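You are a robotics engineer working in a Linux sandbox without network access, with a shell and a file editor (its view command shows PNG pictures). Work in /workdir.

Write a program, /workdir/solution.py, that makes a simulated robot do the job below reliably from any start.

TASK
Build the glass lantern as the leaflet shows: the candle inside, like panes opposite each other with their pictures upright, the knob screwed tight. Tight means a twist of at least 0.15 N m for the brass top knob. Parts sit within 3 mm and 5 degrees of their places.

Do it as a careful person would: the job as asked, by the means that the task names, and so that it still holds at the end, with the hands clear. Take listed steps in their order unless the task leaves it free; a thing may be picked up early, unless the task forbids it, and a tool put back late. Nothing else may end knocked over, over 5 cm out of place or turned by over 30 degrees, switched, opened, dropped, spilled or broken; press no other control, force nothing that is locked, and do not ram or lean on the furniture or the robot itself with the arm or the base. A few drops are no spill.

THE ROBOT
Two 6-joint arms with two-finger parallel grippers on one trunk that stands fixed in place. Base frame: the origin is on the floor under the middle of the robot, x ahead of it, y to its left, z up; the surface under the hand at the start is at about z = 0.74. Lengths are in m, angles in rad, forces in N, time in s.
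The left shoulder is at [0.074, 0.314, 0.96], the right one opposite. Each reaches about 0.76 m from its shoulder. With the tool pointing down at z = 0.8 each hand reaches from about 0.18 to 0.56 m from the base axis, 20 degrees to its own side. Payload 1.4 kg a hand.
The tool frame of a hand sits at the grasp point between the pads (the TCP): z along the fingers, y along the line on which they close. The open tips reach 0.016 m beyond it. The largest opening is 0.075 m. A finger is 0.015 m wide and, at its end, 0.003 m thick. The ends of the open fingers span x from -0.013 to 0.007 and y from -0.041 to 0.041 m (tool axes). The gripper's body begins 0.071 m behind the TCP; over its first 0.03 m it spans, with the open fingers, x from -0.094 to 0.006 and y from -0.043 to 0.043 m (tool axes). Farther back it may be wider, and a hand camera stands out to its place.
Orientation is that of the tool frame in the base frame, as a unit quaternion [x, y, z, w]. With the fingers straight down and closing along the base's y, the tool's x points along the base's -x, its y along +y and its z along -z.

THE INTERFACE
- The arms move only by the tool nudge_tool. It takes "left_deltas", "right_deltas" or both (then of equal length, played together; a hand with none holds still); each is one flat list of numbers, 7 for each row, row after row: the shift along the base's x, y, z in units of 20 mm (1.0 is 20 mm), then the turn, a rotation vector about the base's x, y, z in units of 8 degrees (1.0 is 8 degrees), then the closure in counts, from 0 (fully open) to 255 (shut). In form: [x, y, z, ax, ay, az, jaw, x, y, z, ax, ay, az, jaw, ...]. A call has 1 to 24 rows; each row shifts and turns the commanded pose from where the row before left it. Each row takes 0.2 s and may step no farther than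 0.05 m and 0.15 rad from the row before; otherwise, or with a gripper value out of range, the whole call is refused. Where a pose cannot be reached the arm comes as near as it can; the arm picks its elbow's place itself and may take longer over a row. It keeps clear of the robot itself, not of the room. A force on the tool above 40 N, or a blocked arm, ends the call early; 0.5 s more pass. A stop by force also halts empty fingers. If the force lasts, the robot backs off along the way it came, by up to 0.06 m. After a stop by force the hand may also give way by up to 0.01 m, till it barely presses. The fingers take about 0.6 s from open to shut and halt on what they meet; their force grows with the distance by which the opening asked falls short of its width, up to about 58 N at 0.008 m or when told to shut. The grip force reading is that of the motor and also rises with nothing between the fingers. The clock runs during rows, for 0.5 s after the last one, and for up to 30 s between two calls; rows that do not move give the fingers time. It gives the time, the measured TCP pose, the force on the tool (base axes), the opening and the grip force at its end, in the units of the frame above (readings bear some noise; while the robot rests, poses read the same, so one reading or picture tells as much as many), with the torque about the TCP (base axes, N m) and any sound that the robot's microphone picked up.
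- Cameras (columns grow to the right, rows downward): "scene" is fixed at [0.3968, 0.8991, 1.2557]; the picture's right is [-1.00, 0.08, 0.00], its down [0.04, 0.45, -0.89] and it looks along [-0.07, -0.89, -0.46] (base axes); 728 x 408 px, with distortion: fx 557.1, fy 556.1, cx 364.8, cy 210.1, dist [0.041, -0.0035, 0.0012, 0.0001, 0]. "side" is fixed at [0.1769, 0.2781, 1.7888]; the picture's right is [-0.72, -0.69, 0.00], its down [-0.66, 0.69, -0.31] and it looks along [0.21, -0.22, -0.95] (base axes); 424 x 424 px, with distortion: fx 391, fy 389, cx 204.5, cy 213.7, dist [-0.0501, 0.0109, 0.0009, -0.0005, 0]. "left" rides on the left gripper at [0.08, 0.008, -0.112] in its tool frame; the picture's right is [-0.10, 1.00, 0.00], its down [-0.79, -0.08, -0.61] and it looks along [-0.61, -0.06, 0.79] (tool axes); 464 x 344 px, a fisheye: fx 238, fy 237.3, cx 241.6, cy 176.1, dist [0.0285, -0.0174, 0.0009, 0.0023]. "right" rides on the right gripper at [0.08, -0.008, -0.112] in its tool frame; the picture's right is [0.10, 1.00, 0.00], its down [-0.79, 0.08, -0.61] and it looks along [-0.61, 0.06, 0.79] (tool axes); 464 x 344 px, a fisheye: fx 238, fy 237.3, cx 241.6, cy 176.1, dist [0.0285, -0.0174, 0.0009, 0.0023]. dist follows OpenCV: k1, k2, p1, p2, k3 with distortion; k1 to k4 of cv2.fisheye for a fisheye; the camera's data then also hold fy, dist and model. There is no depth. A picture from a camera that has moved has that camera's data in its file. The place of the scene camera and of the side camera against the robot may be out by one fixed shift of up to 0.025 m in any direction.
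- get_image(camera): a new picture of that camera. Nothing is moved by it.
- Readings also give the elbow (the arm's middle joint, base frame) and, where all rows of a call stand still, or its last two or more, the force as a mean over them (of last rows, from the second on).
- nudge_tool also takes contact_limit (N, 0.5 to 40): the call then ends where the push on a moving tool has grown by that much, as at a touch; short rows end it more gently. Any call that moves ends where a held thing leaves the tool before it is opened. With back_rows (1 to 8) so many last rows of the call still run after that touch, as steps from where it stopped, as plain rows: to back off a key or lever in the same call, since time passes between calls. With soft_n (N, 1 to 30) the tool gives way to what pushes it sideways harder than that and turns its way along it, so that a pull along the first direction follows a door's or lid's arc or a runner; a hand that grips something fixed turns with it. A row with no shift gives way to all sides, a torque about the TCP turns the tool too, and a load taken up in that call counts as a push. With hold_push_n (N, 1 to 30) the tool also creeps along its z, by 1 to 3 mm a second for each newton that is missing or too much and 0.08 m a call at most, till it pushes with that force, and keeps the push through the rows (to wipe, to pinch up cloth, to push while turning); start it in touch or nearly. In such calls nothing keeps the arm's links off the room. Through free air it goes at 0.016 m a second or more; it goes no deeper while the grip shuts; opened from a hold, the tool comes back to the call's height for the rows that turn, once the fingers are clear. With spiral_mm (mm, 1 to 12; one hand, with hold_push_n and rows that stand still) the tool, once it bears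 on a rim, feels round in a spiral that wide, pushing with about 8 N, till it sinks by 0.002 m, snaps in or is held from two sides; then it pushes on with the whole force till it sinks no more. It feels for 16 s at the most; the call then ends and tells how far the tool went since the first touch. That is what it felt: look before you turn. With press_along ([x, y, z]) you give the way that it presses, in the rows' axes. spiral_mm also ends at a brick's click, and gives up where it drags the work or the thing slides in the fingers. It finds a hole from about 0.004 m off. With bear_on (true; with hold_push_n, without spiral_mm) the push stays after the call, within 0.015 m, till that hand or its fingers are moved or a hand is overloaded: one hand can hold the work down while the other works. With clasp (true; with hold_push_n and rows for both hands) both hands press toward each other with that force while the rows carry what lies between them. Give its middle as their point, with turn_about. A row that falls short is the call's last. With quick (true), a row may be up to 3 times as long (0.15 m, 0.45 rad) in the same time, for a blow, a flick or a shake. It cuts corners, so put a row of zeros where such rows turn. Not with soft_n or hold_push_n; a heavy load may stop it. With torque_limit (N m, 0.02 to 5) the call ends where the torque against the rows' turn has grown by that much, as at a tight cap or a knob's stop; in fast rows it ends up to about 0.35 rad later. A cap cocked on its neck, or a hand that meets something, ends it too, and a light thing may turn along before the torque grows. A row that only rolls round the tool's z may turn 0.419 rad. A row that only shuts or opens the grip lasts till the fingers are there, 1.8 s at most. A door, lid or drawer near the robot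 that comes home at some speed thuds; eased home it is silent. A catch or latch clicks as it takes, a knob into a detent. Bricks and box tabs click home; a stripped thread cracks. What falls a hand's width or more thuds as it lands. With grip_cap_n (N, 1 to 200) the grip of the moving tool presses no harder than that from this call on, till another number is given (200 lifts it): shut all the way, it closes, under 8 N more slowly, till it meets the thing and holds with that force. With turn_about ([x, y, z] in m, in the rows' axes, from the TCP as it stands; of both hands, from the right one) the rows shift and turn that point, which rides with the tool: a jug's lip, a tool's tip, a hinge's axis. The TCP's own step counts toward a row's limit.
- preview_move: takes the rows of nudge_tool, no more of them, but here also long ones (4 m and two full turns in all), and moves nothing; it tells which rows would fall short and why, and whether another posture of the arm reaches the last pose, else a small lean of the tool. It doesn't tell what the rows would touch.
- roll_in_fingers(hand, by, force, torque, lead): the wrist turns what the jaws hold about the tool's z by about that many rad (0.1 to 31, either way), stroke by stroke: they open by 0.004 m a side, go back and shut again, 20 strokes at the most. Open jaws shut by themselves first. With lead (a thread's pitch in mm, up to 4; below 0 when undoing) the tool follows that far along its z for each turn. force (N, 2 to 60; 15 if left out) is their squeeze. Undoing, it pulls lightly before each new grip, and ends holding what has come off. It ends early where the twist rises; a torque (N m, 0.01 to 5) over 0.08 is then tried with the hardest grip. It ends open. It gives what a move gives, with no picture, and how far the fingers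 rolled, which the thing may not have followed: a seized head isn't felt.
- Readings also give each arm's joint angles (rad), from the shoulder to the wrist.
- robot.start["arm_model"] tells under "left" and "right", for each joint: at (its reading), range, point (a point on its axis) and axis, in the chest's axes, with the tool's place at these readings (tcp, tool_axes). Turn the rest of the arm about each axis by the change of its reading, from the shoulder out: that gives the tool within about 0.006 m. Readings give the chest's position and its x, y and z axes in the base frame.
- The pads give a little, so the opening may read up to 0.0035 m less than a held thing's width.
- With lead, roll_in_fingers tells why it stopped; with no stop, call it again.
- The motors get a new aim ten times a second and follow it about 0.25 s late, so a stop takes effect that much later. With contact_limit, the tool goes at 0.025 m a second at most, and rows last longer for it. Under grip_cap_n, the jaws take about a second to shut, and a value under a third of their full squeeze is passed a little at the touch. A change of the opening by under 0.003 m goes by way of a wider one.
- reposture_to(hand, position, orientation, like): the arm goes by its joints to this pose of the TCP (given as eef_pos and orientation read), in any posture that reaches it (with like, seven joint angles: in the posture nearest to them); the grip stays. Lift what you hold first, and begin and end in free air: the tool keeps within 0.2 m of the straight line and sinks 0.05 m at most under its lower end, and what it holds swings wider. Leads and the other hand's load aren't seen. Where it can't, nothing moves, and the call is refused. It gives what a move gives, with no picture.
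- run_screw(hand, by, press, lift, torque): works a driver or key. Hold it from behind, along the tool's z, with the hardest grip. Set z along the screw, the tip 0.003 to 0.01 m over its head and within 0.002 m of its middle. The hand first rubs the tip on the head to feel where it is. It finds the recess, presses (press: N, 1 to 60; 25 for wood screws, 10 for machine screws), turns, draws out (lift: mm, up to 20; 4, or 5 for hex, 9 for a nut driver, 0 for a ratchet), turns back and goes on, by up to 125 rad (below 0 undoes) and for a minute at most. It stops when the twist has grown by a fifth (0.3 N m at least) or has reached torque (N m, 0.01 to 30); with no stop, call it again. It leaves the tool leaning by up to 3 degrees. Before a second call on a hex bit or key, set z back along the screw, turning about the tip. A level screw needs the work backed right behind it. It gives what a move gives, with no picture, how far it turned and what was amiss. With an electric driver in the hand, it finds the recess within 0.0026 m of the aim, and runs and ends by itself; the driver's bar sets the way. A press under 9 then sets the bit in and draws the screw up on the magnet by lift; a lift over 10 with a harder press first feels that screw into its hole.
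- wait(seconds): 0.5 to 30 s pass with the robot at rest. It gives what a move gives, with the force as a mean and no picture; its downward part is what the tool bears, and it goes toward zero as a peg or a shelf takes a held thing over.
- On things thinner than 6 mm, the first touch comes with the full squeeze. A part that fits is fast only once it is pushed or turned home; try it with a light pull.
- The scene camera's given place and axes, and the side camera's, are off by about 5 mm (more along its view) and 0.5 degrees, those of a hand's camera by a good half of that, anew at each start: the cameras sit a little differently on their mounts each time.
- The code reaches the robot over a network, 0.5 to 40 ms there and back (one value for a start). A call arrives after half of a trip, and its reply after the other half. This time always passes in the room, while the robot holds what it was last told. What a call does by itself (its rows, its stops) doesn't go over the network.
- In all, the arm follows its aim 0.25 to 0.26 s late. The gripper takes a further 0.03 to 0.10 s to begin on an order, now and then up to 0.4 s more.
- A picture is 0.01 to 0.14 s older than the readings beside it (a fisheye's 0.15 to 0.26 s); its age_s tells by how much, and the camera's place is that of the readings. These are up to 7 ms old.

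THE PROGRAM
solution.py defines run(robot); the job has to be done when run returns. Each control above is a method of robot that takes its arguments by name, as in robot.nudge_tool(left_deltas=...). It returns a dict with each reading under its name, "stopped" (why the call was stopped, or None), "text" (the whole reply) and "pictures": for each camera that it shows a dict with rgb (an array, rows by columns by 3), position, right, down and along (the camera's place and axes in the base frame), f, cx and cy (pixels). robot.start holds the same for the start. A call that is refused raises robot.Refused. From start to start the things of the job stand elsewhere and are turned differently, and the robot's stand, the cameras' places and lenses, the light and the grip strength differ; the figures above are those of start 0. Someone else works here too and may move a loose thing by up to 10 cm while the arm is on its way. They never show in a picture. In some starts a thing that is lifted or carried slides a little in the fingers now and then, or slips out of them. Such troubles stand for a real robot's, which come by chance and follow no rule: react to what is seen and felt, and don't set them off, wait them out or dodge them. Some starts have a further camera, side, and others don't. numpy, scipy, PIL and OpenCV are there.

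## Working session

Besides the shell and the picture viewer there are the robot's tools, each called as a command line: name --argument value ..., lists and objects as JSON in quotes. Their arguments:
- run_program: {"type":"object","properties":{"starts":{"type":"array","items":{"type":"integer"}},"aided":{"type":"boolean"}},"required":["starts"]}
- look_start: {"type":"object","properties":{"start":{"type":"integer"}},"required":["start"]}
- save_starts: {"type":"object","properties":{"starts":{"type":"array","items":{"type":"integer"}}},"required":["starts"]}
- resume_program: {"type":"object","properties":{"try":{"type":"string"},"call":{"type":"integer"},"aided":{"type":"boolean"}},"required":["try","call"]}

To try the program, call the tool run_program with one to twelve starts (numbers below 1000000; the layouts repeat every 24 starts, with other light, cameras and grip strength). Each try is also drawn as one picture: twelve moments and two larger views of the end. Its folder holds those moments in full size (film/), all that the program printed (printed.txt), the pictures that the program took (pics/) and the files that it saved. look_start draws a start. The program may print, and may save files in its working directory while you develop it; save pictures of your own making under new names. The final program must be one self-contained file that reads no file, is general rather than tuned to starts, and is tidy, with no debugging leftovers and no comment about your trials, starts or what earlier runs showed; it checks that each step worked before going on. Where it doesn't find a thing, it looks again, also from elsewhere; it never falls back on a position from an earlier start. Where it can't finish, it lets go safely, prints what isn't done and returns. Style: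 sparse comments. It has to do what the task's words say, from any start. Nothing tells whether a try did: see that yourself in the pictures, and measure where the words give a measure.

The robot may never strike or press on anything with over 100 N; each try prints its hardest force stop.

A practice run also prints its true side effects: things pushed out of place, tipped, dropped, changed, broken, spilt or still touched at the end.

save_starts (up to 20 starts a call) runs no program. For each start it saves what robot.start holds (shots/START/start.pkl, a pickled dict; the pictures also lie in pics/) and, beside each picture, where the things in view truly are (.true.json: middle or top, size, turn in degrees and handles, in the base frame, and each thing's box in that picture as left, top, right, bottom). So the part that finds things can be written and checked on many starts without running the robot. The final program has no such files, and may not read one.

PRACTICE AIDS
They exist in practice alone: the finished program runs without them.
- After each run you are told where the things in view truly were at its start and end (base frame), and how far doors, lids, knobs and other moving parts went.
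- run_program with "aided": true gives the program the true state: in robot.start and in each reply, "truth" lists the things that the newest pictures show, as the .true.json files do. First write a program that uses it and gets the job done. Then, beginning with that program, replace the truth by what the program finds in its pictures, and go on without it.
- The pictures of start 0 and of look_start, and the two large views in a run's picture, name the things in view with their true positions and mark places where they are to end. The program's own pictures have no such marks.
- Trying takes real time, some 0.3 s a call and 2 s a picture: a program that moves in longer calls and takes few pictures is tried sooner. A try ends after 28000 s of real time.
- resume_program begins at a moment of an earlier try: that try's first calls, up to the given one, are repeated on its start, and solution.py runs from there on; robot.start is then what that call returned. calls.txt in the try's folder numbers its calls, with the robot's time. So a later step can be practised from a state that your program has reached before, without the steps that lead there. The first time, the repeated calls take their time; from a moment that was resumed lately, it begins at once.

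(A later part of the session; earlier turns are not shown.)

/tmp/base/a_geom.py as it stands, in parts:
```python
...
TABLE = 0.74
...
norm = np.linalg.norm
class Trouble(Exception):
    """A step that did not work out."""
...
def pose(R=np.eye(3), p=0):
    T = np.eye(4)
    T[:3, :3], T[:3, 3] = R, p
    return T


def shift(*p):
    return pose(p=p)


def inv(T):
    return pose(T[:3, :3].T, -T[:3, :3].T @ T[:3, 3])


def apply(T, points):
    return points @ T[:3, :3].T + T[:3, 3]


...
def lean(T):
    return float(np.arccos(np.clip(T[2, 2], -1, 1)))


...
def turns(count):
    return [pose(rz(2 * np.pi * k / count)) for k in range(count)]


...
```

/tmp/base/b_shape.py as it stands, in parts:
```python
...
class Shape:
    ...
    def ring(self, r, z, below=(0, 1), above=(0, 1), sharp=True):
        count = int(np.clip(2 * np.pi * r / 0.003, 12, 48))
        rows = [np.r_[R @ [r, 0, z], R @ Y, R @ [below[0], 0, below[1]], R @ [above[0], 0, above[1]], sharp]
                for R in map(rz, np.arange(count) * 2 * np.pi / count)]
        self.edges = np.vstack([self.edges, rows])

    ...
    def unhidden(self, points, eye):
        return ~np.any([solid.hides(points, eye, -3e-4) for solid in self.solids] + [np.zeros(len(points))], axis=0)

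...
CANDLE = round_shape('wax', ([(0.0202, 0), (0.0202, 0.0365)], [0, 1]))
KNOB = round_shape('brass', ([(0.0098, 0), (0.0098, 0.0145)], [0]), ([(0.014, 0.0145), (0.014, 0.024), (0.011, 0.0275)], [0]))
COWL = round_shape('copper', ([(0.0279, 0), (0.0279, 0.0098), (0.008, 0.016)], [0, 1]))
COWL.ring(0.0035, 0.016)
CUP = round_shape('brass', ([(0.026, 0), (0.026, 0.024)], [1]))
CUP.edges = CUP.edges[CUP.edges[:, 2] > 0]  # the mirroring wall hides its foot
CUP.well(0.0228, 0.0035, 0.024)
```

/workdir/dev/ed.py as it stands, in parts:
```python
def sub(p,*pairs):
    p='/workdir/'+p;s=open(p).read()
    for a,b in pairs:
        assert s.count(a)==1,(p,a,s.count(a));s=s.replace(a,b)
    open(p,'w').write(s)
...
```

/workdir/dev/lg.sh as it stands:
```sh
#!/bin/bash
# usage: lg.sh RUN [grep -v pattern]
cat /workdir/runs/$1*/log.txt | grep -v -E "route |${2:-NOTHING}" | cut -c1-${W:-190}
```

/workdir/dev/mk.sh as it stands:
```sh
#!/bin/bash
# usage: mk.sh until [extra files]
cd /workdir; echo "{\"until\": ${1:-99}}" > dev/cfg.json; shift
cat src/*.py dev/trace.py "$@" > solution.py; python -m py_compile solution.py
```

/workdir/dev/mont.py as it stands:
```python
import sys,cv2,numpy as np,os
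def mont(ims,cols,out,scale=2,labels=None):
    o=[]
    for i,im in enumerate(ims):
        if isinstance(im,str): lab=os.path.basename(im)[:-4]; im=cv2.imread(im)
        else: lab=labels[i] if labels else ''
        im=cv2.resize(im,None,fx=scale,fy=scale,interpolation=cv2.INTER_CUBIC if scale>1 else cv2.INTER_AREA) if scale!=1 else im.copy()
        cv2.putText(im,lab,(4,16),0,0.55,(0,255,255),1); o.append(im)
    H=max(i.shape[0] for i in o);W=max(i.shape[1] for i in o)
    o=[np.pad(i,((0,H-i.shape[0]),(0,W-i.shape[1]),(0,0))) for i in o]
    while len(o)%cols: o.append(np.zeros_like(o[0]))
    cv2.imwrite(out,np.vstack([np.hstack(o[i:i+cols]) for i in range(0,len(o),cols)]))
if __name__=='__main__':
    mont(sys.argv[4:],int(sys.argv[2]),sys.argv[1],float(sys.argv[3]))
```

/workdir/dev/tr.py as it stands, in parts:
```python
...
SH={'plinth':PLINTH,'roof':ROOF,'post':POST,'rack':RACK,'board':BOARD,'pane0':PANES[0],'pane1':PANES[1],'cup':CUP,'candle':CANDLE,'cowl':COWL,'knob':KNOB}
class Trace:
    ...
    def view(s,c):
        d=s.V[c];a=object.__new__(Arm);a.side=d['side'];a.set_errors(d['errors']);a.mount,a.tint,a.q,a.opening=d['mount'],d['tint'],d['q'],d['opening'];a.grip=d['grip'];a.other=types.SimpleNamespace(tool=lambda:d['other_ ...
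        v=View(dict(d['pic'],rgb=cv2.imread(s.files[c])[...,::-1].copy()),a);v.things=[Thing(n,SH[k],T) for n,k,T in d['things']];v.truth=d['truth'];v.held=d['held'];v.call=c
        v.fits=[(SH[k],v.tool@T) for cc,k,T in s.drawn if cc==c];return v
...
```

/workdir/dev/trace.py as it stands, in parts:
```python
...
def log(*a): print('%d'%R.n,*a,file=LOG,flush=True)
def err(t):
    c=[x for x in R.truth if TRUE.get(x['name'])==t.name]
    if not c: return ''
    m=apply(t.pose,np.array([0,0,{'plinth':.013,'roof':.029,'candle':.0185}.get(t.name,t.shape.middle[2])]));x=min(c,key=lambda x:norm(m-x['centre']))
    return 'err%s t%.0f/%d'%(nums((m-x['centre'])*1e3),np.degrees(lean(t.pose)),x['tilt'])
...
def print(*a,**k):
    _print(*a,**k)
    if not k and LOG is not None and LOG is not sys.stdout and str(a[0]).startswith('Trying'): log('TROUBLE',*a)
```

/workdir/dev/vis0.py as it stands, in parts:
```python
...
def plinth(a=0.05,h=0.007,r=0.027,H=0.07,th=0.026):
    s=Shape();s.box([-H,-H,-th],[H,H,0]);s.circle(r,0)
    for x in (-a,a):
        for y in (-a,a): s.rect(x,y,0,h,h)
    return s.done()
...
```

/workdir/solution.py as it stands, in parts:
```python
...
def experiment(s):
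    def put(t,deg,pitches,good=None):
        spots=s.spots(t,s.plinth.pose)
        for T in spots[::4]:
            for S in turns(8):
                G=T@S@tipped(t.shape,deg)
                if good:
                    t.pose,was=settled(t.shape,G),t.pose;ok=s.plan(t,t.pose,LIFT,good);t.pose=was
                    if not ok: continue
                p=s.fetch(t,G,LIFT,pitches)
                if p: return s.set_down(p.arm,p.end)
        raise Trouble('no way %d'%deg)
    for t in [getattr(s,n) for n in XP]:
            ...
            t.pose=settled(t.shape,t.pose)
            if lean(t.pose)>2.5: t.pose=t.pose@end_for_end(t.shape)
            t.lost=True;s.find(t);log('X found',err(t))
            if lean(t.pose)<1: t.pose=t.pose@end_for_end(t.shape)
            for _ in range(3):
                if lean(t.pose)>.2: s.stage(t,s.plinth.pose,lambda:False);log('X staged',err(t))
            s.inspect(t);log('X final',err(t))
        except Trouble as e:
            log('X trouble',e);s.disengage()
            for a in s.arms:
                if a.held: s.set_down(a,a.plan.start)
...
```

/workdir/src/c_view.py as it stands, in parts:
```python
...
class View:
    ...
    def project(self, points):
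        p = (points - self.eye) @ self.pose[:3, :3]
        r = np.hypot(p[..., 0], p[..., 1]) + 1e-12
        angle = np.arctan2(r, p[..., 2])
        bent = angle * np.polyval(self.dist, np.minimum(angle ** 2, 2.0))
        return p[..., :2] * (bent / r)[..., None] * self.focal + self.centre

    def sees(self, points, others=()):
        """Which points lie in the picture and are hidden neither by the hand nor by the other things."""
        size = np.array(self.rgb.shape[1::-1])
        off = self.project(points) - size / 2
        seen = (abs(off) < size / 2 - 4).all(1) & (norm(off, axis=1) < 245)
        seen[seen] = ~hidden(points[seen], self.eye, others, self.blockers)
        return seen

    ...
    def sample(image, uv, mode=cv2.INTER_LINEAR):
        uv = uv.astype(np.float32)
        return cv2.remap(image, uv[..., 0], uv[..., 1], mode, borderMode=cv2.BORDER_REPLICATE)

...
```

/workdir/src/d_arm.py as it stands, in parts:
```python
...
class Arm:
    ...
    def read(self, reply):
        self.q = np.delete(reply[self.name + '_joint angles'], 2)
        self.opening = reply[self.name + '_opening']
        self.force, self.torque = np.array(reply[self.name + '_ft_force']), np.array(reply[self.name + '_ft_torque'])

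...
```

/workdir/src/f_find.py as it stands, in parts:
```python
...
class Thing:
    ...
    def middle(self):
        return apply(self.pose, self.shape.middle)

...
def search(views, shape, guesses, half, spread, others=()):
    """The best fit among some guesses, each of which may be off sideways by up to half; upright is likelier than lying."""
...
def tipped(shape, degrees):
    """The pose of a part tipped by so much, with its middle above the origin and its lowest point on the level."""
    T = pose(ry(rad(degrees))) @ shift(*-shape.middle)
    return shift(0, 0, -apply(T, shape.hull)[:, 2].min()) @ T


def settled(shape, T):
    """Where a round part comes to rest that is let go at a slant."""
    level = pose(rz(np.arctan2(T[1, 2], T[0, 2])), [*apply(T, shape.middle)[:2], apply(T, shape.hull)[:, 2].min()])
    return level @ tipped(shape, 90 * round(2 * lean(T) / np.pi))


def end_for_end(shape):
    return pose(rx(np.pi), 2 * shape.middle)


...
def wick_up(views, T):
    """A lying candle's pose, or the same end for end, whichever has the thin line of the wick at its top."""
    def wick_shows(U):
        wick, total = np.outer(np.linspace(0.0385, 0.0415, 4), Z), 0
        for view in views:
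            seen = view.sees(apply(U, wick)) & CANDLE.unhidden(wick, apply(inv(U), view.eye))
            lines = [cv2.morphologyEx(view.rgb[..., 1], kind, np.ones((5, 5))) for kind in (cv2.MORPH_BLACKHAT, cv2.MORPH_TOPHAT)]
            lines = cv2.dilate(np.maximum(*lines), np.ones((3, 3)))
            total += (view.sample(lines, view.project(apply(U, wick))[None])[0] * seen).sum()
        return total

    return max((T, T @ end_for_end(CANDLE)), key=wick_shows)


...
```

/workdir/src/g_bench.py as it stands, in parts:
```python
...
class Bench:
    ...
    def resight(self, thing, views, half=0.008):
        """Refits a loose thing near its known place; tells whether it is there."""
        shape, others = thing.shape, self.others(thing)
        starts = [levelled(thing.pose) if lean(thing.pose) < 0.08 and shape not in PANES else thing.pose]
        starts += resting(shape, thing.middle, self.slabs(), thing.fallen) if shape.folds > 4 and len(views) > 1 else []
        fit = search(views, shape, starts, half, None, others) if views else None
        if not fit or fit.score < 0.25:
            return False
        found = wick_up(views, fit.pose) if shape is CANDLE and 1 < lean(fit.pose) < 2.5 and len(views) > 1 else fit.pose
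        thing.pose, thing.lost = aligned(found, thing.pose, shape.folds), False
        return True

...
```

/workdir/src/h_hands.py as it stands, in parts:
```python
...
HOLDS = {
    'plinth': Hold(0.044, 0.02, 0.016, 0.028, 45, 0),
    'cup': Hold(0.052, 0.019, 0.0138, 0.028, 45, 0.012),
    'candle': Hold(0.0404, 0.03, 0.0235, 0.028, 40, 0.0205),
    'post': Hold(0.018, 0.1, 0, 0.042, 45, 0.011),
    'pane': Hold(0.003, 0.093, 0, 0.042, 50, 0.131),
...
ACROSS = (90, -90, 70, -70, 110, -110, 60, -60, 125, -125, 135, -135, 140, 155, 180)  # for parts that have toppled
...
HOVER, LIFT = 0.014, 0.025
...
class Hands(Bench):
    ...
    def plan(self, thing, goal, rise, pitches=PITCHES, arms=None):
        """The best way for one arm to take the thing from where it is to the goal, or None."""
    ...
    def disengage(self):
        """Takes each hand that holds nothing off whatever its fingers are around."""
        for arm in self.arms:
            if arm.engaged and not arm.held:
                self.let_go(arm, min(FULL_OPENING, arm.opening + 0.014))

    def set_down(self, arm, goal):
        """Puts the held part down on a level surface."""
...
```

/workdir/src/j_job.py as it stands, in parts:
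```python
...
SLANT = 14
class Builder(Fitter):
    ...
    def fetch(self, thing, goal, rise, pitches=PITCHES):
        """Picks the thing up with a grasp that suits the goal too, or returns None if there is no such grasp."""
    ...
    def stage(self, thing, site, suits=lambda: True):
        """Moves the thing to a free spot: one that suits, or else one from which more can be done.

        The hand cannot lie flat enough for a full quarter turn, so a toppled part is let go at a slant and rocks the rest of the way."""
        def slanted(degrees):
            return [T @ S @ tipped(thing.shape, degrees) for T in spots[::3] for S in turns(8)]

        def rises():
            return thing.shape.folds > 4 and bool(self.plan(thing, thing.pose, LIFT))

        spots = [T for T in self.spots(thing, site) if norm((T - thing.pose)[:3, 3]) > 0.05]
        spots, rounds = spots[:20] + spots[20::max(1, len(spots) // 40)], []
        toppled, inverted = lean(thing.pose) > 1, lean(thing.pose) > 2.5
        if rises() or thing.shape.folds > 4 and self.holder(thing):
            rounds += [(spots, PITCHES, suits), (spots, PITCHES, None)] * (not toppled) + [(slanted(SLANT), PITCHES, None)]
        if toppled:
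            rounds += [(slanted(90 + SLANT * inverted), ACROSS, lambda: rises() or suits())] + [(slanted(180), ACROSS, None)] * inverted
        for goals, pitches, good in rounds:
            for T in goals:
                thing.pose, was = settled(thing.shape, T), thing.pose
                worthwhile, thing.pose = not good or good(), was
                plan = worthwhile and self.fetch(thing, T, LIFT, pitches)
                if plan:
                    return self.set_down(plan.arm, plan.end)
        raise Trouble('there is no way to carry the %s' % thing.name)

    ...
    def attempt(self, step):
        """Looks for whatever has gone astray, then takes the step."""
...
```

View /workdir/v/a.png

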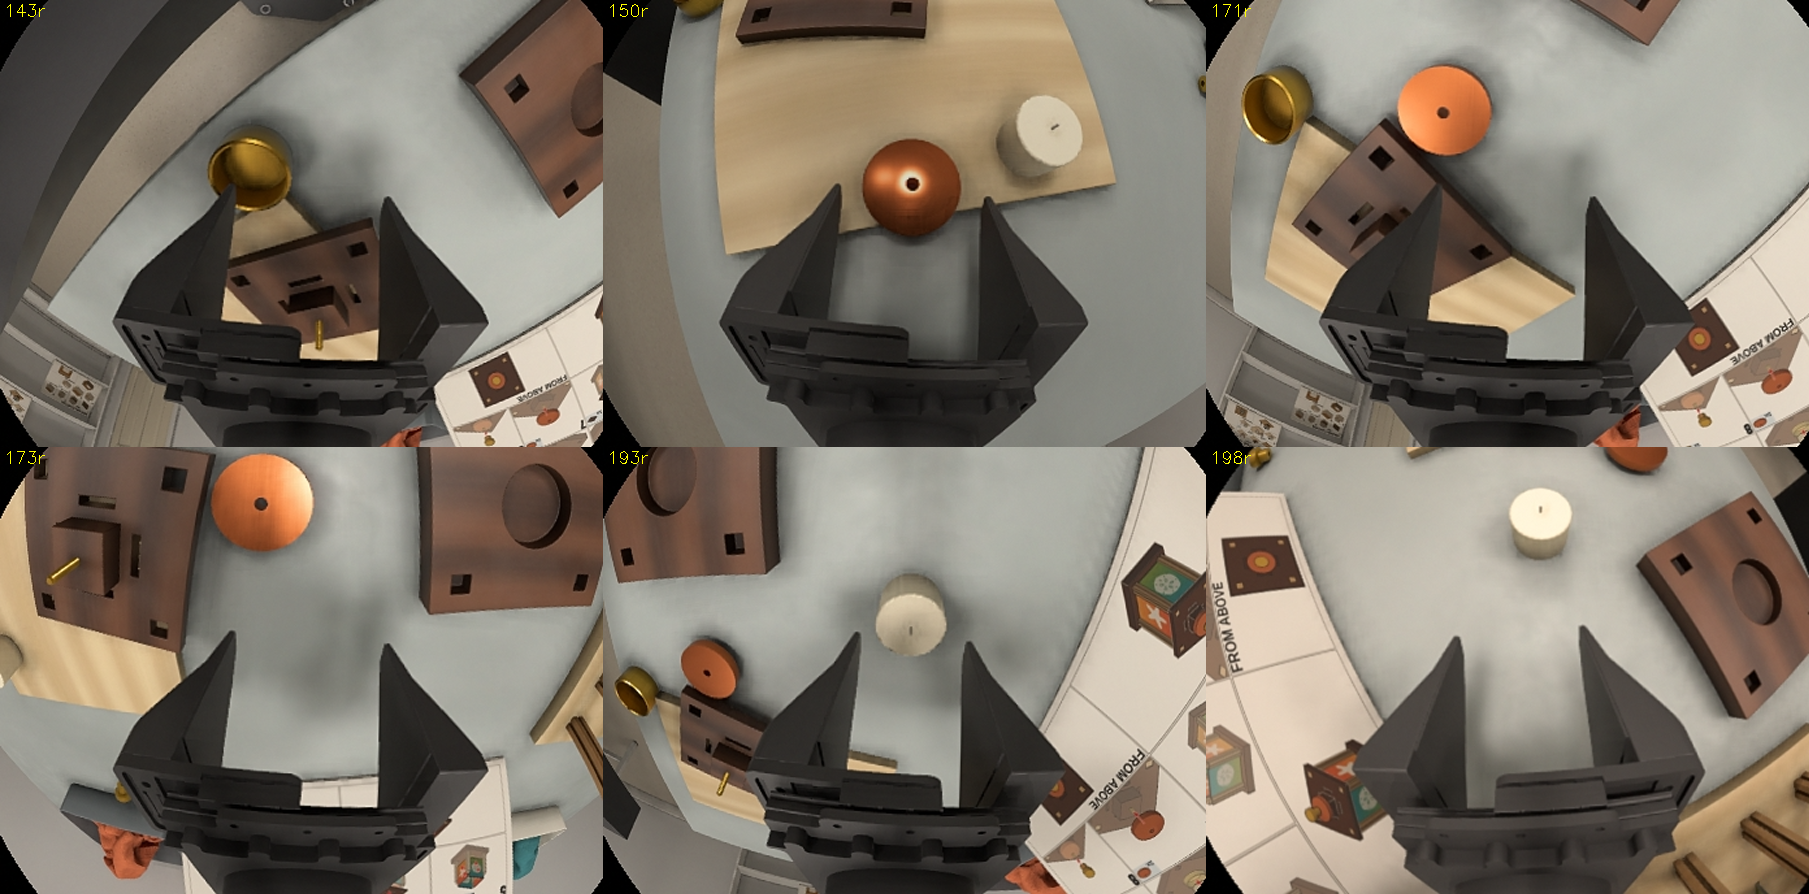

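```bash
cd /workdir; cat dev/lib.py | head -30; cat > /tmp/inv.py <<'E'
import sys,os;sys.argv=['x'];exec(open('/workdir/dev/tr.py').read())
exec(os.environ.get('X',''))
TN={'cup':'brass candle cup','cowl':'copper cowl','knob':'brass top knob','candle':'stub candle'}
def test(t,calls,name):
    vs=[t.view(c) for c in calls];tr=[x for x in vs[-1].truth if x['name']==TN[name]][0];sh=SH[name];c=np.array(tr['centre'])
    z=TABLE+.012*(c[2]>TABLE+sh.middle[2]+.009)
    oth=[x for x in vs[0].things if x.name not in(name,'board')]
    r=[search(vs,sh,[shift(c[0],c[1],z)@E],.008,None,oth) for E in(np.eye(4),end_for_end(sh))]
    if tr['tilt'] in(0,180): print(t.dir[-11:],name,tr['tilt'],*['m%.2f f%.2f s%.2f |'%(f.match,f.fill,f.score) for f in r],'%.2f'%(r[1].score/r[0].score))
test(Trace('038'),(171,173),'cowl')
import re
for name in os.environ.get('N','cowl cup knob').split():
  for run in sorted(glob.glob('/workdir/runs/03[67]*')):
    t=Trace(run.split('/')[-1]);L=open(run+'/log.txt').read().split('STEP 0')[0]
    m=re.findall(r'(\d+)   resight %s True'%name,L)
    if m: c=int(m[-1]);test(t,[k for k in sorted(t.V) if k<=c][-2:],name)
E
X="
COWL.ring(.0035,.016);COWL.ring(.0035,0,(0,-1),(0,-1));COWL.ring(.0035,0,(0,-1),(0,-1));KNOB.ring(.003,0,(0,-1),(0,-1))" OMP_NUM_THREADS=1 python /tmp/inv.py
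```

```text
import sys,glob,pickle,time
sys.path.insert(0,'/workdir/dev')
from mont import mont
for f in sorted(glob.glob('/workdir/src/*.py')): exec(compile(open(f).read(),f,'exec'))
np.set_printoptions(precision=2,suppress=True,linewidth=200)
def draw(v,items,z=2,box=None):
    im=cv2.resize(v.rgb[...,::-1],None,fx=z,fy=z,interpolation=cv2.INTER_CUBIC);allp=[np.zeros((0,2))]
    for it in items:
        sh,T=it[:2];col=it[2] if len(it)>2 else (0,255,0)
        P=apply(T,sh.contour(apply(inv(T),v.eye))[0]);uv=v.project(P[v.sees(P,it[3] if len(it)>3 else ())]);allp.append(uv)
        for p in (uv+0.5)*z-0.5: cv2.circle(im,(int(p[0]*16),int(p[1]*16)),10,col,-1,cv2.LINE_AA,4)
    if box:
        allp=np.vstack(allp);c=(allp.mean(0)*z).astype(int) if len(allp) else np.array([box,box]);x=np.clip(c[0]-box//2,0,im.shape[1]-box);y=np.clip(c[1]-box//2,0,im.shape[0]-box);im=im[y:y+box,x:x+box]
    return im
def pics(run):
    """(hand, picture, opening, truth, tag) of a run, old or new log format"""
    L=pickle.load(open(f'/workdir/runs/{run}/log.pkl','rb'));out=[]
    if len(L[0])==2:
        last=L[0][1]
        for e in L:
            if e[0]=='move': last=e[1]
            if e[0]=='pic' and e[2] in('left','right'): out.append((e[2],e[1]['pictures'][e[2]],last[e[2]+'_opening'],e[1].get('truth'),e[3]))
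        return out,L[0][1]
    last=L[0][2]
    for n,k,r in L:
        if 'left_opening' in r: last=r
        if n=='get_image' and k['camera'] in('left','right'): h=k['camera'];out.append((h,r['pictures'][h],last[h+'_opening'],r.get('truth'),''))
    return out,L[0][2]
def pfit(vs,Ts,make,p,sched=(3,2,2,1.5,1,1,1),prior=0.003,spread=(.01,)*3+(.1,)*3,T0=None):
    """shape parameters, with one pose for each group of views"""
038_start68 cowl 180 m0.41 f0.90 s0.37 | m0.67 f0.93 s0.52 | 1.41
036_start56 cowl 0 m0.65 f0.97 s0.63 | m0.47 f0.95 s0.38 | 0.59
036_start59 cowl 0 m0.54 f0.97 s0.53 | m0.40 f0.96 s0.33 | 0.62
036_start60 cowl 0 m0.58 f0.96 s0.55 | m0.42 f0.92 s0.33 | 0.60
036_start61 cowl 0 m0.55 f0.94 s0.52 | m0.34 f0.90 s0.26 | 0.51
036_start62 cowl 0 m0.85 f0.97 s0.82 | m0.56 f0.94 s0.44 | 0.53
036_start63 cowl 0 m0.33 f0.93 s0.30 | m0.37 f0.83 s0.26 | 0.84
037_start55 cowl 0 m0.77 f0.96 s0.74 | m0.45 f0.96 s0.36 | 0.48
037_start60 cowl 0 m0.59 f0.95 s0.56 | m0.37 f0.92 s0.28 | 0.51
037_start65 cowl 0 m0.76 f0.96 s0.72 | m0.45 f0.88 s0.33 | 0.46
037_start66 cowl 0 m0.58 f0.95 s0.56 | m0.44 f0.93 s0.35 | 0.63
037_start67 cowl 0 m0.57 f0.82 s0.47 | m0.37 f0.79 s0.25 | 0.52
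037_start68 cowl 0 m0.45 f0.95 s0.43 | m0.40 f0.94 s0.31 | 0.72
037_start69 cowl 0 m0.38 f0.93 s0.36 | m0.38 f0.93 s0.30 | 0.84
037_start70 cowl 0 m0.49 f0.85 s0.42 | m0.40 f0.83 s0.28 | 0.67
037_start71 cowl 0 m0.55 f0.95 s0.52 | m0.43 f0.89 s0.32 | 0.61
036_start56 cup 0 m0.61 f0.94 s0.57 | m0.40 f0.97 s0.33 | 0.58
036_start57 cup 0 m0.74 f0.97 s0.71 | m0.63 f0.68 s0.36 | 0.50
036_start58 cup 0 m0.64 f0.97 s0.62 | m0.65 f0.97 s0.52 | 0.84
036_start59 cup 0 m0.56 f0.94 s0.52 | m0.59 f0.73 s0.36 | 0.69
036_start61 cup 0 m0.77 f0.96 s0.73 | m0.62 f0.71 s0.37 | 0.51
036_start63 cup 0 m0.43 f0.79 s0.34 | m0.68 f0.69 s0.39 | 1.16
037_start55 cup 0 m0.73 f0.97 s0.70 | m0.57 f0.75 s0.36 | 0.51
037_start58 cup 0 m0.66 f0.97 s0.64 | m0.53 f0.97 s0.43 | 0.68
037_start60 cup 0 m0.65 f0.97 s0.63 | m0.64 f0.93 s0.51 | 0.80
037_start64 cup 0 m0.65 f0.97 s0.63 | m0.49 f0.94 s0.38 | 0.61
037_start65 cup 0 m0.53 f0.97 s0.51 | m0.52 f0.82 s0.36 | 0.70
037_start66 cup 0 m0.71 f0.97 s0.69 | m0.53 f0.97 s0.43 | 0.63
037_start67 cup 0 m0.59 f0.87 s0.51 | m0.52 f0.88 s0.38 | 0.75
037_start69 cup 0 m0.71 f0.91 s0.64 | m0.50 f0.70 s0.30 | 0.46
037_start70 cup 0 m0.50 f0.95 s0.48 | m0.44 f0.86 s0.32 | 0.66
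037_start72 cup 0 m0.56 f0.97 s0.54 | m0.56 f0.81 s0.38 | 0.70
036_start56 knob 0 m0.90 f0.97 s0.87 | m0.43 f0.84 s0.30 | 0.35
036_start57 knob 0 m0.74 f0.94 s0.70 | m0.32 f0.78 s0.21 | 0.30
036_start58 knob 0 m0.62 f0.91 s0.56 | m0.30 f0.70 s0.18 | 0.32
036_start59 knob 0 m0.87 f0.97 s0.84 | m0.32 f0.85 s0.23 | 0.27
036_start60 knob 0 m0.63 f0.95 s0.59 | m0.34 f0.81 s0.23 | 0.39
036_start61 knob 0 m0.95 f0.96 s0.91 | m0.43 f0.88 s0.32 | 0.35
036_start62 knob 0 m0.74 f0.93 s0.69 | m0.44 f0.81 s0.30 | 0.43
036_start63 knob 0 m0.52 f0.82 s0.43 | m0.38 f0.95 s0.30 | 0.71
037_start55 knob 0 m0.67 f0.96 s0.64 | m0.42 f0.78 s0.28 | 0.43
037_start58 knob 0 m0.65 f0.84 s0.55 | m0.31 f0.67 s0.18 | 0.32
037_start60 knob 0 m0.62 f0.94 s0.59 | m0.35 f0.81 s0.24 | 0.40
037_start64 knob 0 m0.78 f0.96 s0.75 | m0.35 f0.86 s0.25 | 0.34
037_start65 knob 0 m0.87 f0.95 s0.82 | m0.31 f0.88 s0.23 | 0.28
037_start66 knob 0 m0.54 f0.91 s0.49 | m0.26 f0.81 s0.18 | 0.36
037_start67 knob 0 m0.44 f0.71 s0.31 | m0.27 f0.79 s0.18 | 0.58
037_start68 knob 0 m0.59 f0.94 s0.55 | m0.30 f0.71 s0.18 | 0.32
037_start69 knob 0 m0.65 f0.96 s0.63 | m0.41 f0.79 s0.28 | 0.44
037_start70 knob 0 m0.49 f0.76 s0.37 | m0.39 f0.80 s0.26 | 0.69
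037_start71 knob 0 m0.76 f0.95 s0.73 | m0.39 f0.81 s0.27 | 0.37
037_start72 knob 0 m0.81 f0.96 s0.78 | m0.42 f0.84 s0.30 | 0.38
```

```bash
cd /workdir; cat > /tmp/wk.py <<'E'
import sys,os,re;sys.argv=['x'];exec(open('/workdir/dev/tr.py').read())
def ws(views,U):
    wick,tot=np.outer(np.linspace(.0385,.0415,4),Z),[]
    for view in views:
        seen=view.sees(apply(U,wick))&CANDLE.unhidden(wick,apply(inv(U),view.eye))
        lines=[cv2.morphologyEx(view.rgb[...,1],k,np.ones((5,5))) for k in(cv2.MORPH_BLACKHAT,cv2.MORPH_TOPHAT)]
        lines=cv2.dilate(np.maximum(*lines),np.ones((3,3)));tot+=list(view.sample(lines,view.project(apply(U,wick))[None])[0][seen])
    return np.mean(tot)
for run in sorted(glob.glob('/workdir/runs/03[67]*')):
    t=Trace(run.split('/')[-1]);L=open(run+'/log.txt').read().split('STEP 0')[0]
    m=re.findall(r'(\d+)   resight candle True',L)
    if m:
        c=int(m[-1]);vs=[t.view(k) for k in [k for k in sorted(t.V) if k<=c][-2:]];T=vs[-1].fits[-1][1]
        print(run[-2:],'%.0f'%ws(vs,T),*['%.0f'%ws(vs,T@S@shift(.009,0,-.002)) for S in turns(4)])
E
OMP_NUM_THREADS=1 python /tmp/wk.py | tr '\n' ';'
```

```text
56 71 3 2 2 2;57 121 3 2 2 2;58 129 1 1 2 1;59 74 6 1 2 2;60 48 2 2 3 3;61 123 3 2 2 2;62 116 2 2 2 2;63 44 3 2 2 10;55 98 2 2 2 3;58 122 1 2 0 1;60 62 2 2 2 3;64 95 2 1 2 2;65 21 8 2 2 1;66 110 2 1 2 2;67 45 2 2 2 2;68 58 4 2 2 6;69 124 3 2 2 4;70 118 2 1 2 2;71 78 2 2 2 2;72 54 4 2 2 2;
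```

```bash
cd /workdir; python - <<'E'
exec(open('/workdir/dev/ed.py').read())
sub('src/b_shape.py',('''COWL.ring(0.0035, 0.016)
''','''COWL.ring(0.0035, 0.016)
for underside, bore in ((KNOB, 0.003), (COWL, 0.0034), (COWL, 0.0036)):
    underside.ring(bore, 0, (0, -1), (0, -1))
'''))
sub('src/f_find.py',('''"""A lying candle's pose, or''','''"""A fallen candle's pose, or'''),
('''total += (view.sample(lines, view.project(apply(U, wick))[None])[0] * seen).sum()''','''total += (view.sample(lines, view.project(apply(U, wick))[None])[0] - 12.0) @ seen'''))
sub('src/g_bench.py',('shape is CANDLE and 1 < lean(fit.pose) < 2.5 and len(views) > 1','shape is CANDLE and (thing.fallen or lean(fit.pose) > 1) and len(views) > 1'))
sub('src/j_job.py',('''            rounds += [(slanted(90 + SLANT * inverted), ACROSS, lambda: rises() or suits())] + [(slanted(180), ACROSS, None)] * inverted
''','''            rounds += [(slanted(88)[:80], ACROSS, None)] * (inverted and thing in (self.cup, self.cowl))  # narrow rims
            rounds += [(slanted(90 + SLANT * inverted), ACROSS, lambda: rises() or suits())] + [(slanted(180), ACROSS, None)] * inverted
'''))
E
cat > dev/x4.py <<'E'

def experiment(s):
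    def put(t,deg,pitches,good=None):
        spots=[T for T in s.spots(t,s.plinth.pose) if T[0,3]>.33]
        for T in spots[::4]:
            for S in turns(8):
                G=T@S@tipped(t.shape,deg)
                if good:
                    t.pose,was=settled(t.shape,G),t.pose;ok=s.plan(t,t.pose,LIFT,good);t.pose=was
                    if not ok: continue
                p=s.fetch(t,G,LIFT,pitches)
                if p: return s.set_down(p.arm,p.end)
        raise Trouble('no way %d'%deg)
    for t in [getattr(s,n) for n in XP]:
        h=HOLDS[t.name];low=h._replace(height={'knob':.017,'cup':.012,'cowl':.006,'candle':.02}[t.name],lowest=.002);flipped=False
        for k in range(8):
          try:
            s.attempt(lambda:0);log('X',t.name,err(t));flipped|=lean(t.pose)>2.5
            if flipped:
                HOLDS[t.name]=h
                if lean(t.pose)<.2: break
                s.stage(t,s.plinth.pose,lambda:False)
            elif not t.fallen: t.fallen=True;s.stage(t,s.plinth.pose,lambda:t.pose[0,3]>.36)
            elif lean(t.pose)<1: HOLDS[t.name]=low;put(t,84 if t.name=='cup' else 76,(40,-40),(125,))
            else: put(t,166,(125,120))
          except Trouble as e:
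            log('X trouble',e);s.disengage()
            for a in s.arms:
                if a.held: s.set_down(a,a.plan.start)
XP=('cowl','knob','candle','cup')
Builder.build=experiment
E
dev/mk.sh 99 dev/x4.py
```

```text
(no output)
```

resume_program --try "037_start68" --call 83 --aided true

```text
start 68: the program ran to its end; ended at 174 s after 0 calls; force stops 0; side effects: none; picture: runs/039_start68/film.png
truly, at the start (base frame, m): lantern plinth middle [0.317, 0.058, 0.753], turned -37.0 degrees; grooved post middle [0.303, 0.233, 0.818], turned -85.0 degrees; grooved post middle [0.367, 0.238, 0.818], turned -85.0 degrees; grooved post middle [0.431, 0.243, 0.818], turned -85.0 degrees; grooved post middle [0.495, 0.249, 0.818], turned -85.0 degrees; sand dollar pane middle [0.361, 0.358, 0.805], turned -85.0 degrees; starfish pane middle [0.297, 0.353, 0.805], turned -85.0 degrees; starfish pane middle [0.424, 0.363, 0.805], turned -85.0 degrees; sand dollar pane middle [0.488, 0.368, 0.805], turned -85.0 degrees; brass candle cup middle [0.303, -0.415, 0.759], turned 132.0 degrees; stub candle middle [0.464, -0.367, 0.77], turned 173.0 degrees; lantern roof middle [0.365, -0.2, 0.781], turned 167.0 degrees; copper cowl middle [0.387, -0.382, 0.76], turned 22.0 degrees; brass top knob middle [0.56, -0.261, 0.754], turned 60.0 degrees; roof board middle [0.398, -0.28, 0.746], turned -90.0 degrees; pane board middle [0.393, 0.321, 0.749], turned -85.0 degrees
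truly, at the end (base frame, m): lantern plinth middle [0.309, 0.062, 0.753], turned -75.0 degrees; grooved post middle [0.303, 0.233, 0.818], turned -85.0 degrees; grooved post middle [0.367, 0.238, 0.818], turned -85.0 degrees; grooved post middle [0.431, 0.243, 0.818], turned -85.0 degrees; grooved post middle [0.495, 0.249, 0.818], turned -85.0 degrees; sand dollar pane middle [0.361, 0.358, 0.805], turned -85.0 degrees; starfish pane middle [0.297, 0.353, 0.805], turned -85.0 degrees; starfish pane middle [0.424, 0.363, 0.805], turned -85.0 degrees; sand dollar pane middle [0.488, 0.368, 0.805], turned -85.0 degrees; brass candle cup middle [0.303, -0.415, 0.759], turned 132.0 degrees; stub candle middle [0.464, -0.367, 0.77], turned 173.0 degrees; lantern roof middle [0.365, -0.2, 0.781], turned 167.0 degrees; copper cowl middle [0.387, -0.382, 0.76], turned 22.0 degrees; brass top knob middle [0.56, -0.261, 0.754], turned 60.0 degrees; pane board middle [0.393, 0.321, 0.749], turned -85.0 degrees; roof board middle [0.398, -0.28, 0.746], turned -90.0 degrees
FAILED 1 IndexError('list index out of range')
```

```bash
cd /workdir; sed -i 's/s.attempt(lambda:0);/[s.find(x) for x in s.things if x.lost];/' dev/x4.py; dev/mk.sh 99 dev/x4.py; tail -5 runs/039*/log.txt
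```

```text
  File "solution.py", line 2130, in attempt
    Pk(open(f,'wb')).dump(B);call=R.moves[-1][0]
                                  ~~~~~~~^^^^
IndexError: list index out of range
```

resume_program --try "037_start68" --call 83 --aided true

```text
start 68: the program ran to its end; ended at 1388 s after 586 calls; force stops 2, the hardest at 43 N; side effects: none; picture: runs/040_start68/film.png
truly, at the start (base frame, m): lantern plinth middle [0.317, 0.058, 0.753], turned -37.0 degrees; grooved post middle [0.303, 0.233, 0.818], turned -85.0 degrees; grooved post middle [0.367, 0.238, 0.818], turned -85.0 degrees; grooved post middle [0.431, 0.243, 0.818], turned -85.0 degrees; grooved post middle [0.495, 0.249, 0.818], turned -85.0 degrees; sand dollar pane middle [0.361, 0.358, 0.805], turned -85.0 degrees; starfish pane middle [0.297, 0.353, 0.805], turned -85.0 degrees; starfish pane middle [0.424, 0.363, 0.805], turned -85.0 degrees; sand dollar pane middle [0.488, 0.368, 0.805], turned -85.0 degrees; brass candle cup middle [0.303, -0.415, 0.759], turned 132.0 degrees; stub candle middle [0.464, -0.367, 0.77], turned 173.0 degrees; lantern roof middle [0.365, -0.2, 0.781], turned 167.0 degrees; copper cowl middle [0.387, -0.382, 0.76], turned 22.0 degrees; brass top knob middle [0.56, -0.261, 0.754], turned 60.0 degrees; roof board middle [0.398, -0.28, 0.746], turned -90.0 degrees; pane board middle [0.393, 0.321, 0.749], turned -85.0 degrees
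truly, at the end (base frame, m): lantern plinth middle [0.355, 0.034, 0.753], turned -85.0 degrees; grooved post middle [0.303, 0.233, 0.818], turned -85.0 degrees; grooved post middle [0.367, 0.238, 0.818], turned -85.0 degrees; grooved post middle [0.431, 0.243, 0.818], turned -85.0 degrees; grooved post middle [0.495, 0.249, 0.818], turned -85.0 degrees; sand dollar pane middle [0.361, 0.358, 0.805], turned -85.0 degrees; starfish pane middle [0.297, 0.353, 0.805], turned -85.0 degrees; starfish pane middle [0.424, 0.363, 0.805], turned -85.0 degrees; sand dollar pane middle [0.488, 0.368, 0.805], turned -85.0 degrees; brass candle cup middle [0.509, 0.019, 0.752], turned -147.0 degrees; stub candle middle [0.272, -0.09, 0.758], turned 93.0 degrees; lantern roof middle [0.363, -0.21, 0.781], turned 160.0 degrees; copper cowl middle [0.354, -0.081, 0.748], turned -120.0 degrees; brass top knob middle [0.411, -0.084, 0.753], turned -116.0 degrees; pane board middle [0.393, 0.321, 0.749], turned -85.0 degrees; roof board middle [0.398, -0.28, 0.746], turned -90.0 degrees
ended
```

```bash
cd /workdir; W=135 dev/lg.sh 040 "held |wait None" | head -150
```

```text
83 RESUMED /workdir/runs/037_start68/state2.pkl 0.0
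83 X cowl 
83  pick cowl right cost 0.47 pitch -0 lean 0
85   resight cowl True m0.81 f0.95 n86 err[3.0 -2.3 -1.8] t1/0 0.1s
87   resight cowl True m0.76 f0.95 n86 err[2.1 -2.8 -2.3] t1/0 0.1s
101   resight cowl True m0.88 f0.95 n86 err[0.9 0.0 -0.4] t1/0 0.1s
101   set down at [373.4 -70.0 740.0]
101 X cowl err[0.9 0.0 -0.4] t1/0
101  pick cowl left cost 1.31 pitch -40 lean 0
105   resight cowl True m0.86 f0.95 n89 err[-0.7 0.9 -0.6] t1/0 0.0s
107   resight cowl True m0.71 f0.87 n88 err[-1.0 0.4 -0.8] t0/0 0.1s
128   resight cowl False m0.30 f0.81 n166 err[25.4 22.0 19.9] t90/0 0.2s
128 X trouble the cowl is not where it was put
134   resight cowl True m0.54 f0.95 n168 err[-0.0 -0.2 0.2] t0/0 0.2s
138   resight cowl True m0.68 f0.97 n168 err[1.5 -1.9 -0.4] t1/0 0.2s
138 X cowl err[1.5 -1.9 -0.4] t1/0
138  pick cowl left cost 1.37 pitch -40 lean 0
142   resight cowl True m0.55 f0.80 n90 err[-0.1 -1.2 -0.5] t1/0 0.1s
144   resight cowl True m0.40 f0.68 n89 err[-1.5 -0.6 -0.5] t0/0 0.1s
186   resight cowl True m0.67 f0.94 n164 err[1.7 -1.2 -0.2] t0/0 0.2s
186   set down at [367.9 -75.5 767.1]
186 X cowl err[1.7 -1.2 -0.2] t0/0
186  pick cowl left cost 1.34 pitch -40 lean 0
190   resight cowl True m0.56 f0.84 n90 err[0.0 -1.1 -0.4] t1/0 0.0s
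192   resight cowl False m0.28 f0.68 n88 err[0.0 -1.1 -0.4] t1/0 0.1s
192 X trouble the cowl is not where it was
200   resight cowl True m0.72 f0.97 n260 err[1.2 -1.0 0.4] t1/0 0.3s
205   resight cowl True m0.58 f0.95 n166 err[2.9 -2.0 -0.4] t1/0 0.2s
205 X cowl err[2.9 -2.0 -0.4] t1/0
205  pick cowl left cost 1.35 pitch -40 lean 0
209   resight cowl True m0.54 f0.84 n90 err[-0.8 -2.0 -0.5] t0/0 0.1s
211   resight cowl False m0.27 f0.67 n88 err[-0.8 -2.0 -0.5] t0/0 0.1s
211 X trouble the cowl is not where it was
219   resight cowl True m0.67 f0.94 n259 err[1.4 -1.3 -1.5] t0/0 0.2s
223   resight cowl True m0.64 f0.97 n166 err[1.9 -0.6 -1.7] t1/0 0.2s
223 X cowl err[1.9 -0.6 -1.7] t1/0
223  pick cowl left cost 1.34 pitch -40 lean 0
227   resight cowl True m0.55 f0.79 n89 err[-0.2 -1.5 -1.6] t1/0 0.0s
229   resight cowl False m0.29 f0.68 n88 err[-0.2 -1.5 -1.6] t1/0 0.1s
229 X trouble the cowl is not where it was
237   resight cowl True m0.73 f0.97 n260 err[1.4 -1.3 -0.0] t1/0 0.2s
242   resight cowl True m0.68 f0.97 n166 err[1.7 -1.6 -0.7] t1/0 0.2s
242 X cowl err[1.7 -1.6 -0.7] t1/0
242  pick cowl left cost 1.36 pitch -40 lean 0
246   resight cowl True m0.59 f0.84 n89 err[-0.7 -1.6 -0.7] t1/0 0.1s
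248   resight cowl False m0.26 f0.68 n88 err[-0.7 -1.6 -0.7] t1/0 0.1s
248 X trouble the cowl is not where it was
256   resight cowl True m0.65 f0.95 n255 err[0.6 -1.9 -1.0] t1/0 0.3s
260   resight cowl True m0.57 f0.97 n167 err[1.9 -1.2 -1.1] t1/0 0.2s
260 X cowl err[1.9 -1.2 -1.1] t1/0
260  pick cowl left cost 1.34 pitch -40 lean 0
264   resight cowl True m0.56 f0.83 n89 err[-1.4 -2.9 -1.1] t0/0 0.1s
266   resight cowl False m0.26 f0.69 n88 err[-1.4 -2.9 -1.1] t0/0 0.1s
266 X trouble the cowl is not where it was
274   resight cowl True m0.72 f0.97 n261 err[1.7 -1.4 0.1] t1/0 0.3s
279   resight cowl True m0.60 f0.97 n166 err[2.1 -2.1 -0.6] t1/0 0.2s
279 X knob err[1.4 2.2 -0.3] t0/0
279  pick knob right cost 0.58 pitch -0 lean 0
281   resight knob True m0.86 f0.89 n43 err[0.1 -1.4 -0.4] t0/0 0.1s
283   resight knob True m0.85 f0.94 n45 err[0.8 -2.7 -0.6] t0/0 0.1s
306   resight knob True m0.73 f0.93 n44 err[-0.6 0.5 -0.5] t0/0 0.1s
306   set down at [419.5 -50.0 740.0]
306 X knob err[-0.6 0.5 -0.5] t0/0
306  pick knob left cost 1.60 pitch -40 lean 0
310   resight knob False m0.19 f0.16 n55 err[-19.6 56.5 -0.5] t0/0 0.1s
310 X trouble the knob is not where it was
318   resight knob False m0.12 f0.01 n126 err[-19.6 56.5 -0.5] t0/0 0.7s
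318   locate knob True 3 err[-0.6 0.0 0.2] t0/0 0.8s
322   resight knob True m0.62 f0.96 n81 err[1.0 -1.0 0.4] t0/0 0.5s
322 X knob err[1.0 -1.0 0.4] t0/0
322  pick knob left cost 1.37 pitch 40 lean 0
326   resight knob True m0.90 f0.89 n37 err[-0.6 0.5 0.3] t0/0 0.1s
328   resight knob True m0.94 f0.94 n37 err[-1.5 -0.5 0.2] t0/0 0.1s
341   !! nudge_tool stopped in row 2 (left hand): the force on the tool passed its limit at 42 N (the readings are from after the stop)
347   !! nudge_tool stopped in row 3 (left hand): the force on the tool passed its limit at 43 N (the readings are from after the stop)
352 X trouble the knob was missed
360   resight knob False m0.06 f0.01 n124 err[30.5 -29.5 1.2] t0/72 0.7s
360   locate knob True 3 err[-0.7 -1.7 1.2] t74/72 0.7s
364   resight knob True m0.47 f0.79 n141 err[0.0 -1.8 2.3] t73/72 0.5s
364 X knob err[0.0 -1.8 2.3] t73/72
364 X trouble no way 166
364 X knob err[0.0 -1.8 2.3] t73/72
364 X trouble no way 166
364 X knob err[0.0 -1.8 2.3] t73/72
364 X trouble no way 166
364 X knob err[0.0 -1.8 2.3] t73/72
364 X trouble no way 166
364 X knob err[0.0 -1.8 2.3] t73/72
364 X trouble no way 166
364 X candle err[3.5 -1.1 -0.8] t0/0
364  pick candle right cost 0.66 pitch -0 lean 0
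366   resight candle True m0.74 f0.95 n88 err[1.7 -0.7 -1.0] t0/0 0.1s
368   resight candle True m0.74 f0.93 n88 err[2.2 -2.5 -1.0] t0/0 0.1s
383   resight candle True m0.85 f0.95 n88 err[-1.2 -2.4 0.5] t0/0 0.1s
383   set down at [485.7 10.0 740.0]
383 X candle err[-1.2 -2.4 0.5] t0/0
383  pick candle left cost 1.28 pitch 40 lean 0
388   resight candle True m0.84 f0.94 n87 err[-1.6 0.1 0.4] t0/0 0.1s
390   resight candle True m0.74 f0.95 n82 err[-1.7 -0.4 -0.0] t1/0 0.1s
411   resight candle True m0.68 f0.96 n158 err[-0.2 0.9 -3.1] t88/90 0.5s
411   set down at [485.7 -7.7 759.6]
411 X candle err[-0.2 0.9 -3.1] t88/90
411  pick candle right cost 3.35 pitch 125 lean 0
416   resight candle True m0.83 f0.94 n91 err[0.9 0.5 -5.2] t91/90 0.1s
418   resight candle True m0.74 f0.94 n91 err[0.7 0.1 -3.4] t95/90 0.1s
441   resight candle True m0.71 f0.97 n178 err[0.8 1.8 -1.3] t180/180 0.6s
441   set down at [490.1 10.0 780.3]
441 X candle err[0.8 1.8 -1.3] t180/180
441  pick candle right cost 3.23 pitch 140 lean 0
445   resight candle True m0.80 f0.40 n91 err[-0.4 -2.1 -1.6] t180/180 0.1s
447   resight candle False m0.71 f0.40 n91 err[-0.4 -2.1 -1.6] t180/180 0.1s
447 X trouble the candle is not where it was
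456   resight candle True m0.74 f0.98 n272 err[0.7 -0.1 -1.9] t180/180 0.7s
461   resight candle True m0.66 f0.96 n173 err[-0.7 -1.3 -1.5] t180/180 0.5s
461 X candle err[-0.7 -1.3 -1.5] t180/180
461  pick candle right cost 3.24 pitch 140 lean 0
465   resight candle True m0.81 f0.40 n91 err[0.1 -1.2 -1.7] t180/180 0.1s
467   resight candle False m0.69 f0.40 n91 err[0.1 -1.2 -1.7] t180/180 0.1s
467 X trouble the candle is not where it was
476   resight candle True m0.73 f0.97 n271 err[0.7 -0.2 -1.7] t180/180 0.7s
481   resight candle True m0.79 f0.97 n174 err[-1.3 -0.8 -1.7] t180/180 0.5s
481 X candle err[-1.3 -0.8 -1.7] t180/180
481  pick candle right cost 3.24 pitch 140 lean 0
486   resight candle True m0.81 f0.40 n91 err[0.3 -1.5 -1.9] t180/180 0.0s
488   resight candle True m0.80 f0.40 n91 err[1.2 -2.1 -1.3] t180/180 0.0s
509   resight candle True m0.78 f0.97 n159 err[1.4 -1.1 -2.6] t90/90 0.4s
509   set down at [225.7 -127.7 768.4]
509 X candle err[1.4 -1.1 -2.6] t90/90
509  pick candle left cost 1.87 pitch 50 lean 0
513   resight candle True m0.81 f0.40 n89 err[-1.0 0.1 -1.1] t91/90 0.1s
515   resight candle True m0.82 f0.40 n87 err[-2.1 1.3 0.3] t89/90 0.0s
544   resight candle True m0.75 f0.97 n176 err[1.1 -0.1 0.2] t0/0 0.4s
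544   set down at [268.8 -93.1 744.9]
544 X candle err[1.1 -0.1 0.2] t0/0
544 X cup err[2.6 -3.3 0.4] t17/20
544  pick cup right cost 0.72 pitch -0 lean 0
546   resight cup True m0.73 f0.94 n138 err[1.3 -2.7 -1.5] t16/20 0.1s
548   resight cup True m0.70 f0.88 n137 err[1.5 -2.2 -2.8] t17/20 0.1s
565   resight cup True m0.86 f0.92 n138 err[-0.7 -1.5 0.1] t0/0 0.1s
565   set down at [491.5 10.0 740.0]
565 X cup err[-0.7 -1.5 0.1] t0/0
565  pick cup left cost 1.58 pitch -40 lean 0
570   resight cup True m0.69 f0.92 n123 err[-1.0 2.3 -0.2] t0/0 0.1s
572   resight cup True m0.70 f0.94 n115 err[-0.4 0.9 -0.3] t0/0 0.1s
596   resight cup True m0.61 f0.96 n242 err[-0.3 -0.5 -1.2] t90/90 0.5s
596   set down at [491.5 -1.9 765.9]
596 X cup err[-0.3 -0.5 -1.2] t90/90
596  pick cup right cost 3.15 pitch 125 lean 0
601   resight cup True m0.92 f0.82 n42 err[-0.0 -0.4 -1.3] t92/90 0.1s
603   resight cup True m0.92 f0.88 n41 err[-0.1 -0.1 -2.0] t93/90 0.1s
```

```bash
cd /workdir; W=135 dev/lg.sh 040 "held |wait None" | tail -n +151 | head -30; python - <<'E'
import sys;sys.argv=['x'];exec(open('/workdir/dev/tr.py').read())
t=Trace('040');last={}
for c in sorted(t.V):
    for x in t.V[c]['truth']:
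        if x['name'] in('lantern plinth','lantern roof','brass top knob'):
            p=np.array(x['centre'])
            if x['name'] not in last or norm(p-last[x['name']])>.0025: print(c,x['name'],p*1e3);last[x['name']]=p
for n,name,k,r in t.moves:
    if 328<n<352: print(n,np.array(r['left_eef_pos'])*1e3,r['left_ft_force'],r['left_opening'],r['stopped'])
E
OMP_NUM_THREADS=1 python dev/tr.py 040 a 4 3 450 142 144 190 192 107 128 2>&1 | tail -1
```

```text
625   resight cup True m0.77 f0.94 n74 err[-0.6 -0.4 0.1] t180/180 0.4s
625   set down at [494.4 10.0 769.6]
625 X cup err[-0.6 -0.4 0.1] t180/180
625  pick cup right cost 3.83 pitch 135 lean 0
629   resight cup True m0.98 f0.87 n41 err[0.1 0.2 0.0] t180/180 0.1s
631   resight cup True m0.96 f0.95 n41 err[-0.6 1.3 -0.2] t180/180 0.1s
653   resight cup False m0.13 f0.17 n156 err[-37.5 31.0 14.2] t90/0 0.5s
653 X trouble the cup is not where it was put
655   !! nudge_tool None | left hand out of reach, approached as far as the arm can: row 10 (row 10: joint 4 at its end (1 is at the sh
661   resight cup False m0.28 f0.47 n199 err[-37.5 31.0 14.2] t90/0 0.5s
661   locate cup True 3 err[0.1 0.2 -0.6] t0/0 0.6s
666   resight cup True m0.64 f0.97 n281 err[0.4 1.8 -0.0] t0/0 0.5s
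666 X cup err[0.4 1.8 -0.0] t0/0
669 END None
85 lantern plinth [309.  62. 753.]
85 lantern roof [ 365. -200.  781.]
85 brass top knob [ 560. -261.  754.]
138 lantern plinth [364.  21. 753.]
172 lantern plinth [362.  30. 753.]
290 brass top knob [ 558. -261.  778.]
293 brass top knob [419. -48. 779.]
306 brass top knob [424. -57. 754.]
310 lantern roof [ 363. -210.  781.]
310 brass top knob [ 443. -113.  754.]
356 lantern plinth [355.  34. 753.]
356 brass top knob [411. -84. 753.]
329 [ 446.2 -100.2  791.3] [-0.8, 0.5, 0.5] 0.0446 None
330 [ 445.9 -100.3  791.2] [-0.7, 1.6, 1.8] 0.0446 None
331 [ 445.8 -100.5  791.2] [1.0, 1.2, 3.3] 0.0446 None
332 [ 447.7 -102.7  790.6] [-1.1, 5.3, 5.9] 0.045 None
333 [ 447.5 -104.4  789.3] [-0.9, 6.0, 11.0] 0.0451 None
334 [ 447.1 -105.2  789. ] [3.1, 7.0, 14.7] 0.0451 None
335 [ 446.2 -105.7  789. ] [-3.3, 9.8, 16.9] 0.0451 None
336 [ 445.8 -106.5  788.9] [1.9, 10.4, 19.1] 0.0449 None
337 [ 445.4 -107.   788.6] [-0.1, 12.6, 21.9] 0.0449 None
338 [ 445.3 -106.9  788.1] [1.8, 12.4, 24.3] 0.0449 None
339 [ 445.  -107.3  788.2] [1.0, 13.2, 26.7] 0.0449 None
340 [ 447.4 -109.3  786.6] [-1.8, 17.1, 30.5] 0.0453 None
341 [ 442.9 -107.   788.4] [0.3, -0.3, 0.9] 0.0449 stopped in row 2 (left hand): the force on the tool passed its limit at 42 N (the readings are from after the stop); the commanded pose is now the measured one
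342 [ 446.5 -112.7  791.1] [-1.8, 4.6, 11.1] 0.0451 None
343 [ 446.7 -113.7  789.8] [-2.6, 7.3, 18.1] 0.0452 None
344 [ 445.8 -114.4  789.3] [-4.2, 11.7, 23.2] 0.0455 None
345 [ 445.8 -115.   787.9] [-3.9, 13.2, 27.4] 0.0453 None
346 [ 445.3 -115.5  787.2] [-2.6, 14.4, 33.4] 0.0453 None
347 [ 438.2 -112.5  793.3] [0.8, -0.1, 1.3] 0.045 stopped in row 3 (left hand): the force on the tool passed its limit at 43 N (the readings are from after the stop); the commanded pose is now the measured one
348 [ 445.  -118.1  792.1] [-1.1, 3.8, 13.2] 0.0456 None
349 [ 456.8 -127.5  786.6] [0.2, 0.1, 3.3] 0.0 None
350 [ 456.9 -127.5  786.5] [0.7, 0.1, 3.2] 0.0 None
351 [ 461.4 -126.   781.9] [2.8, -1.1, 2.6] 0.0581 None
```

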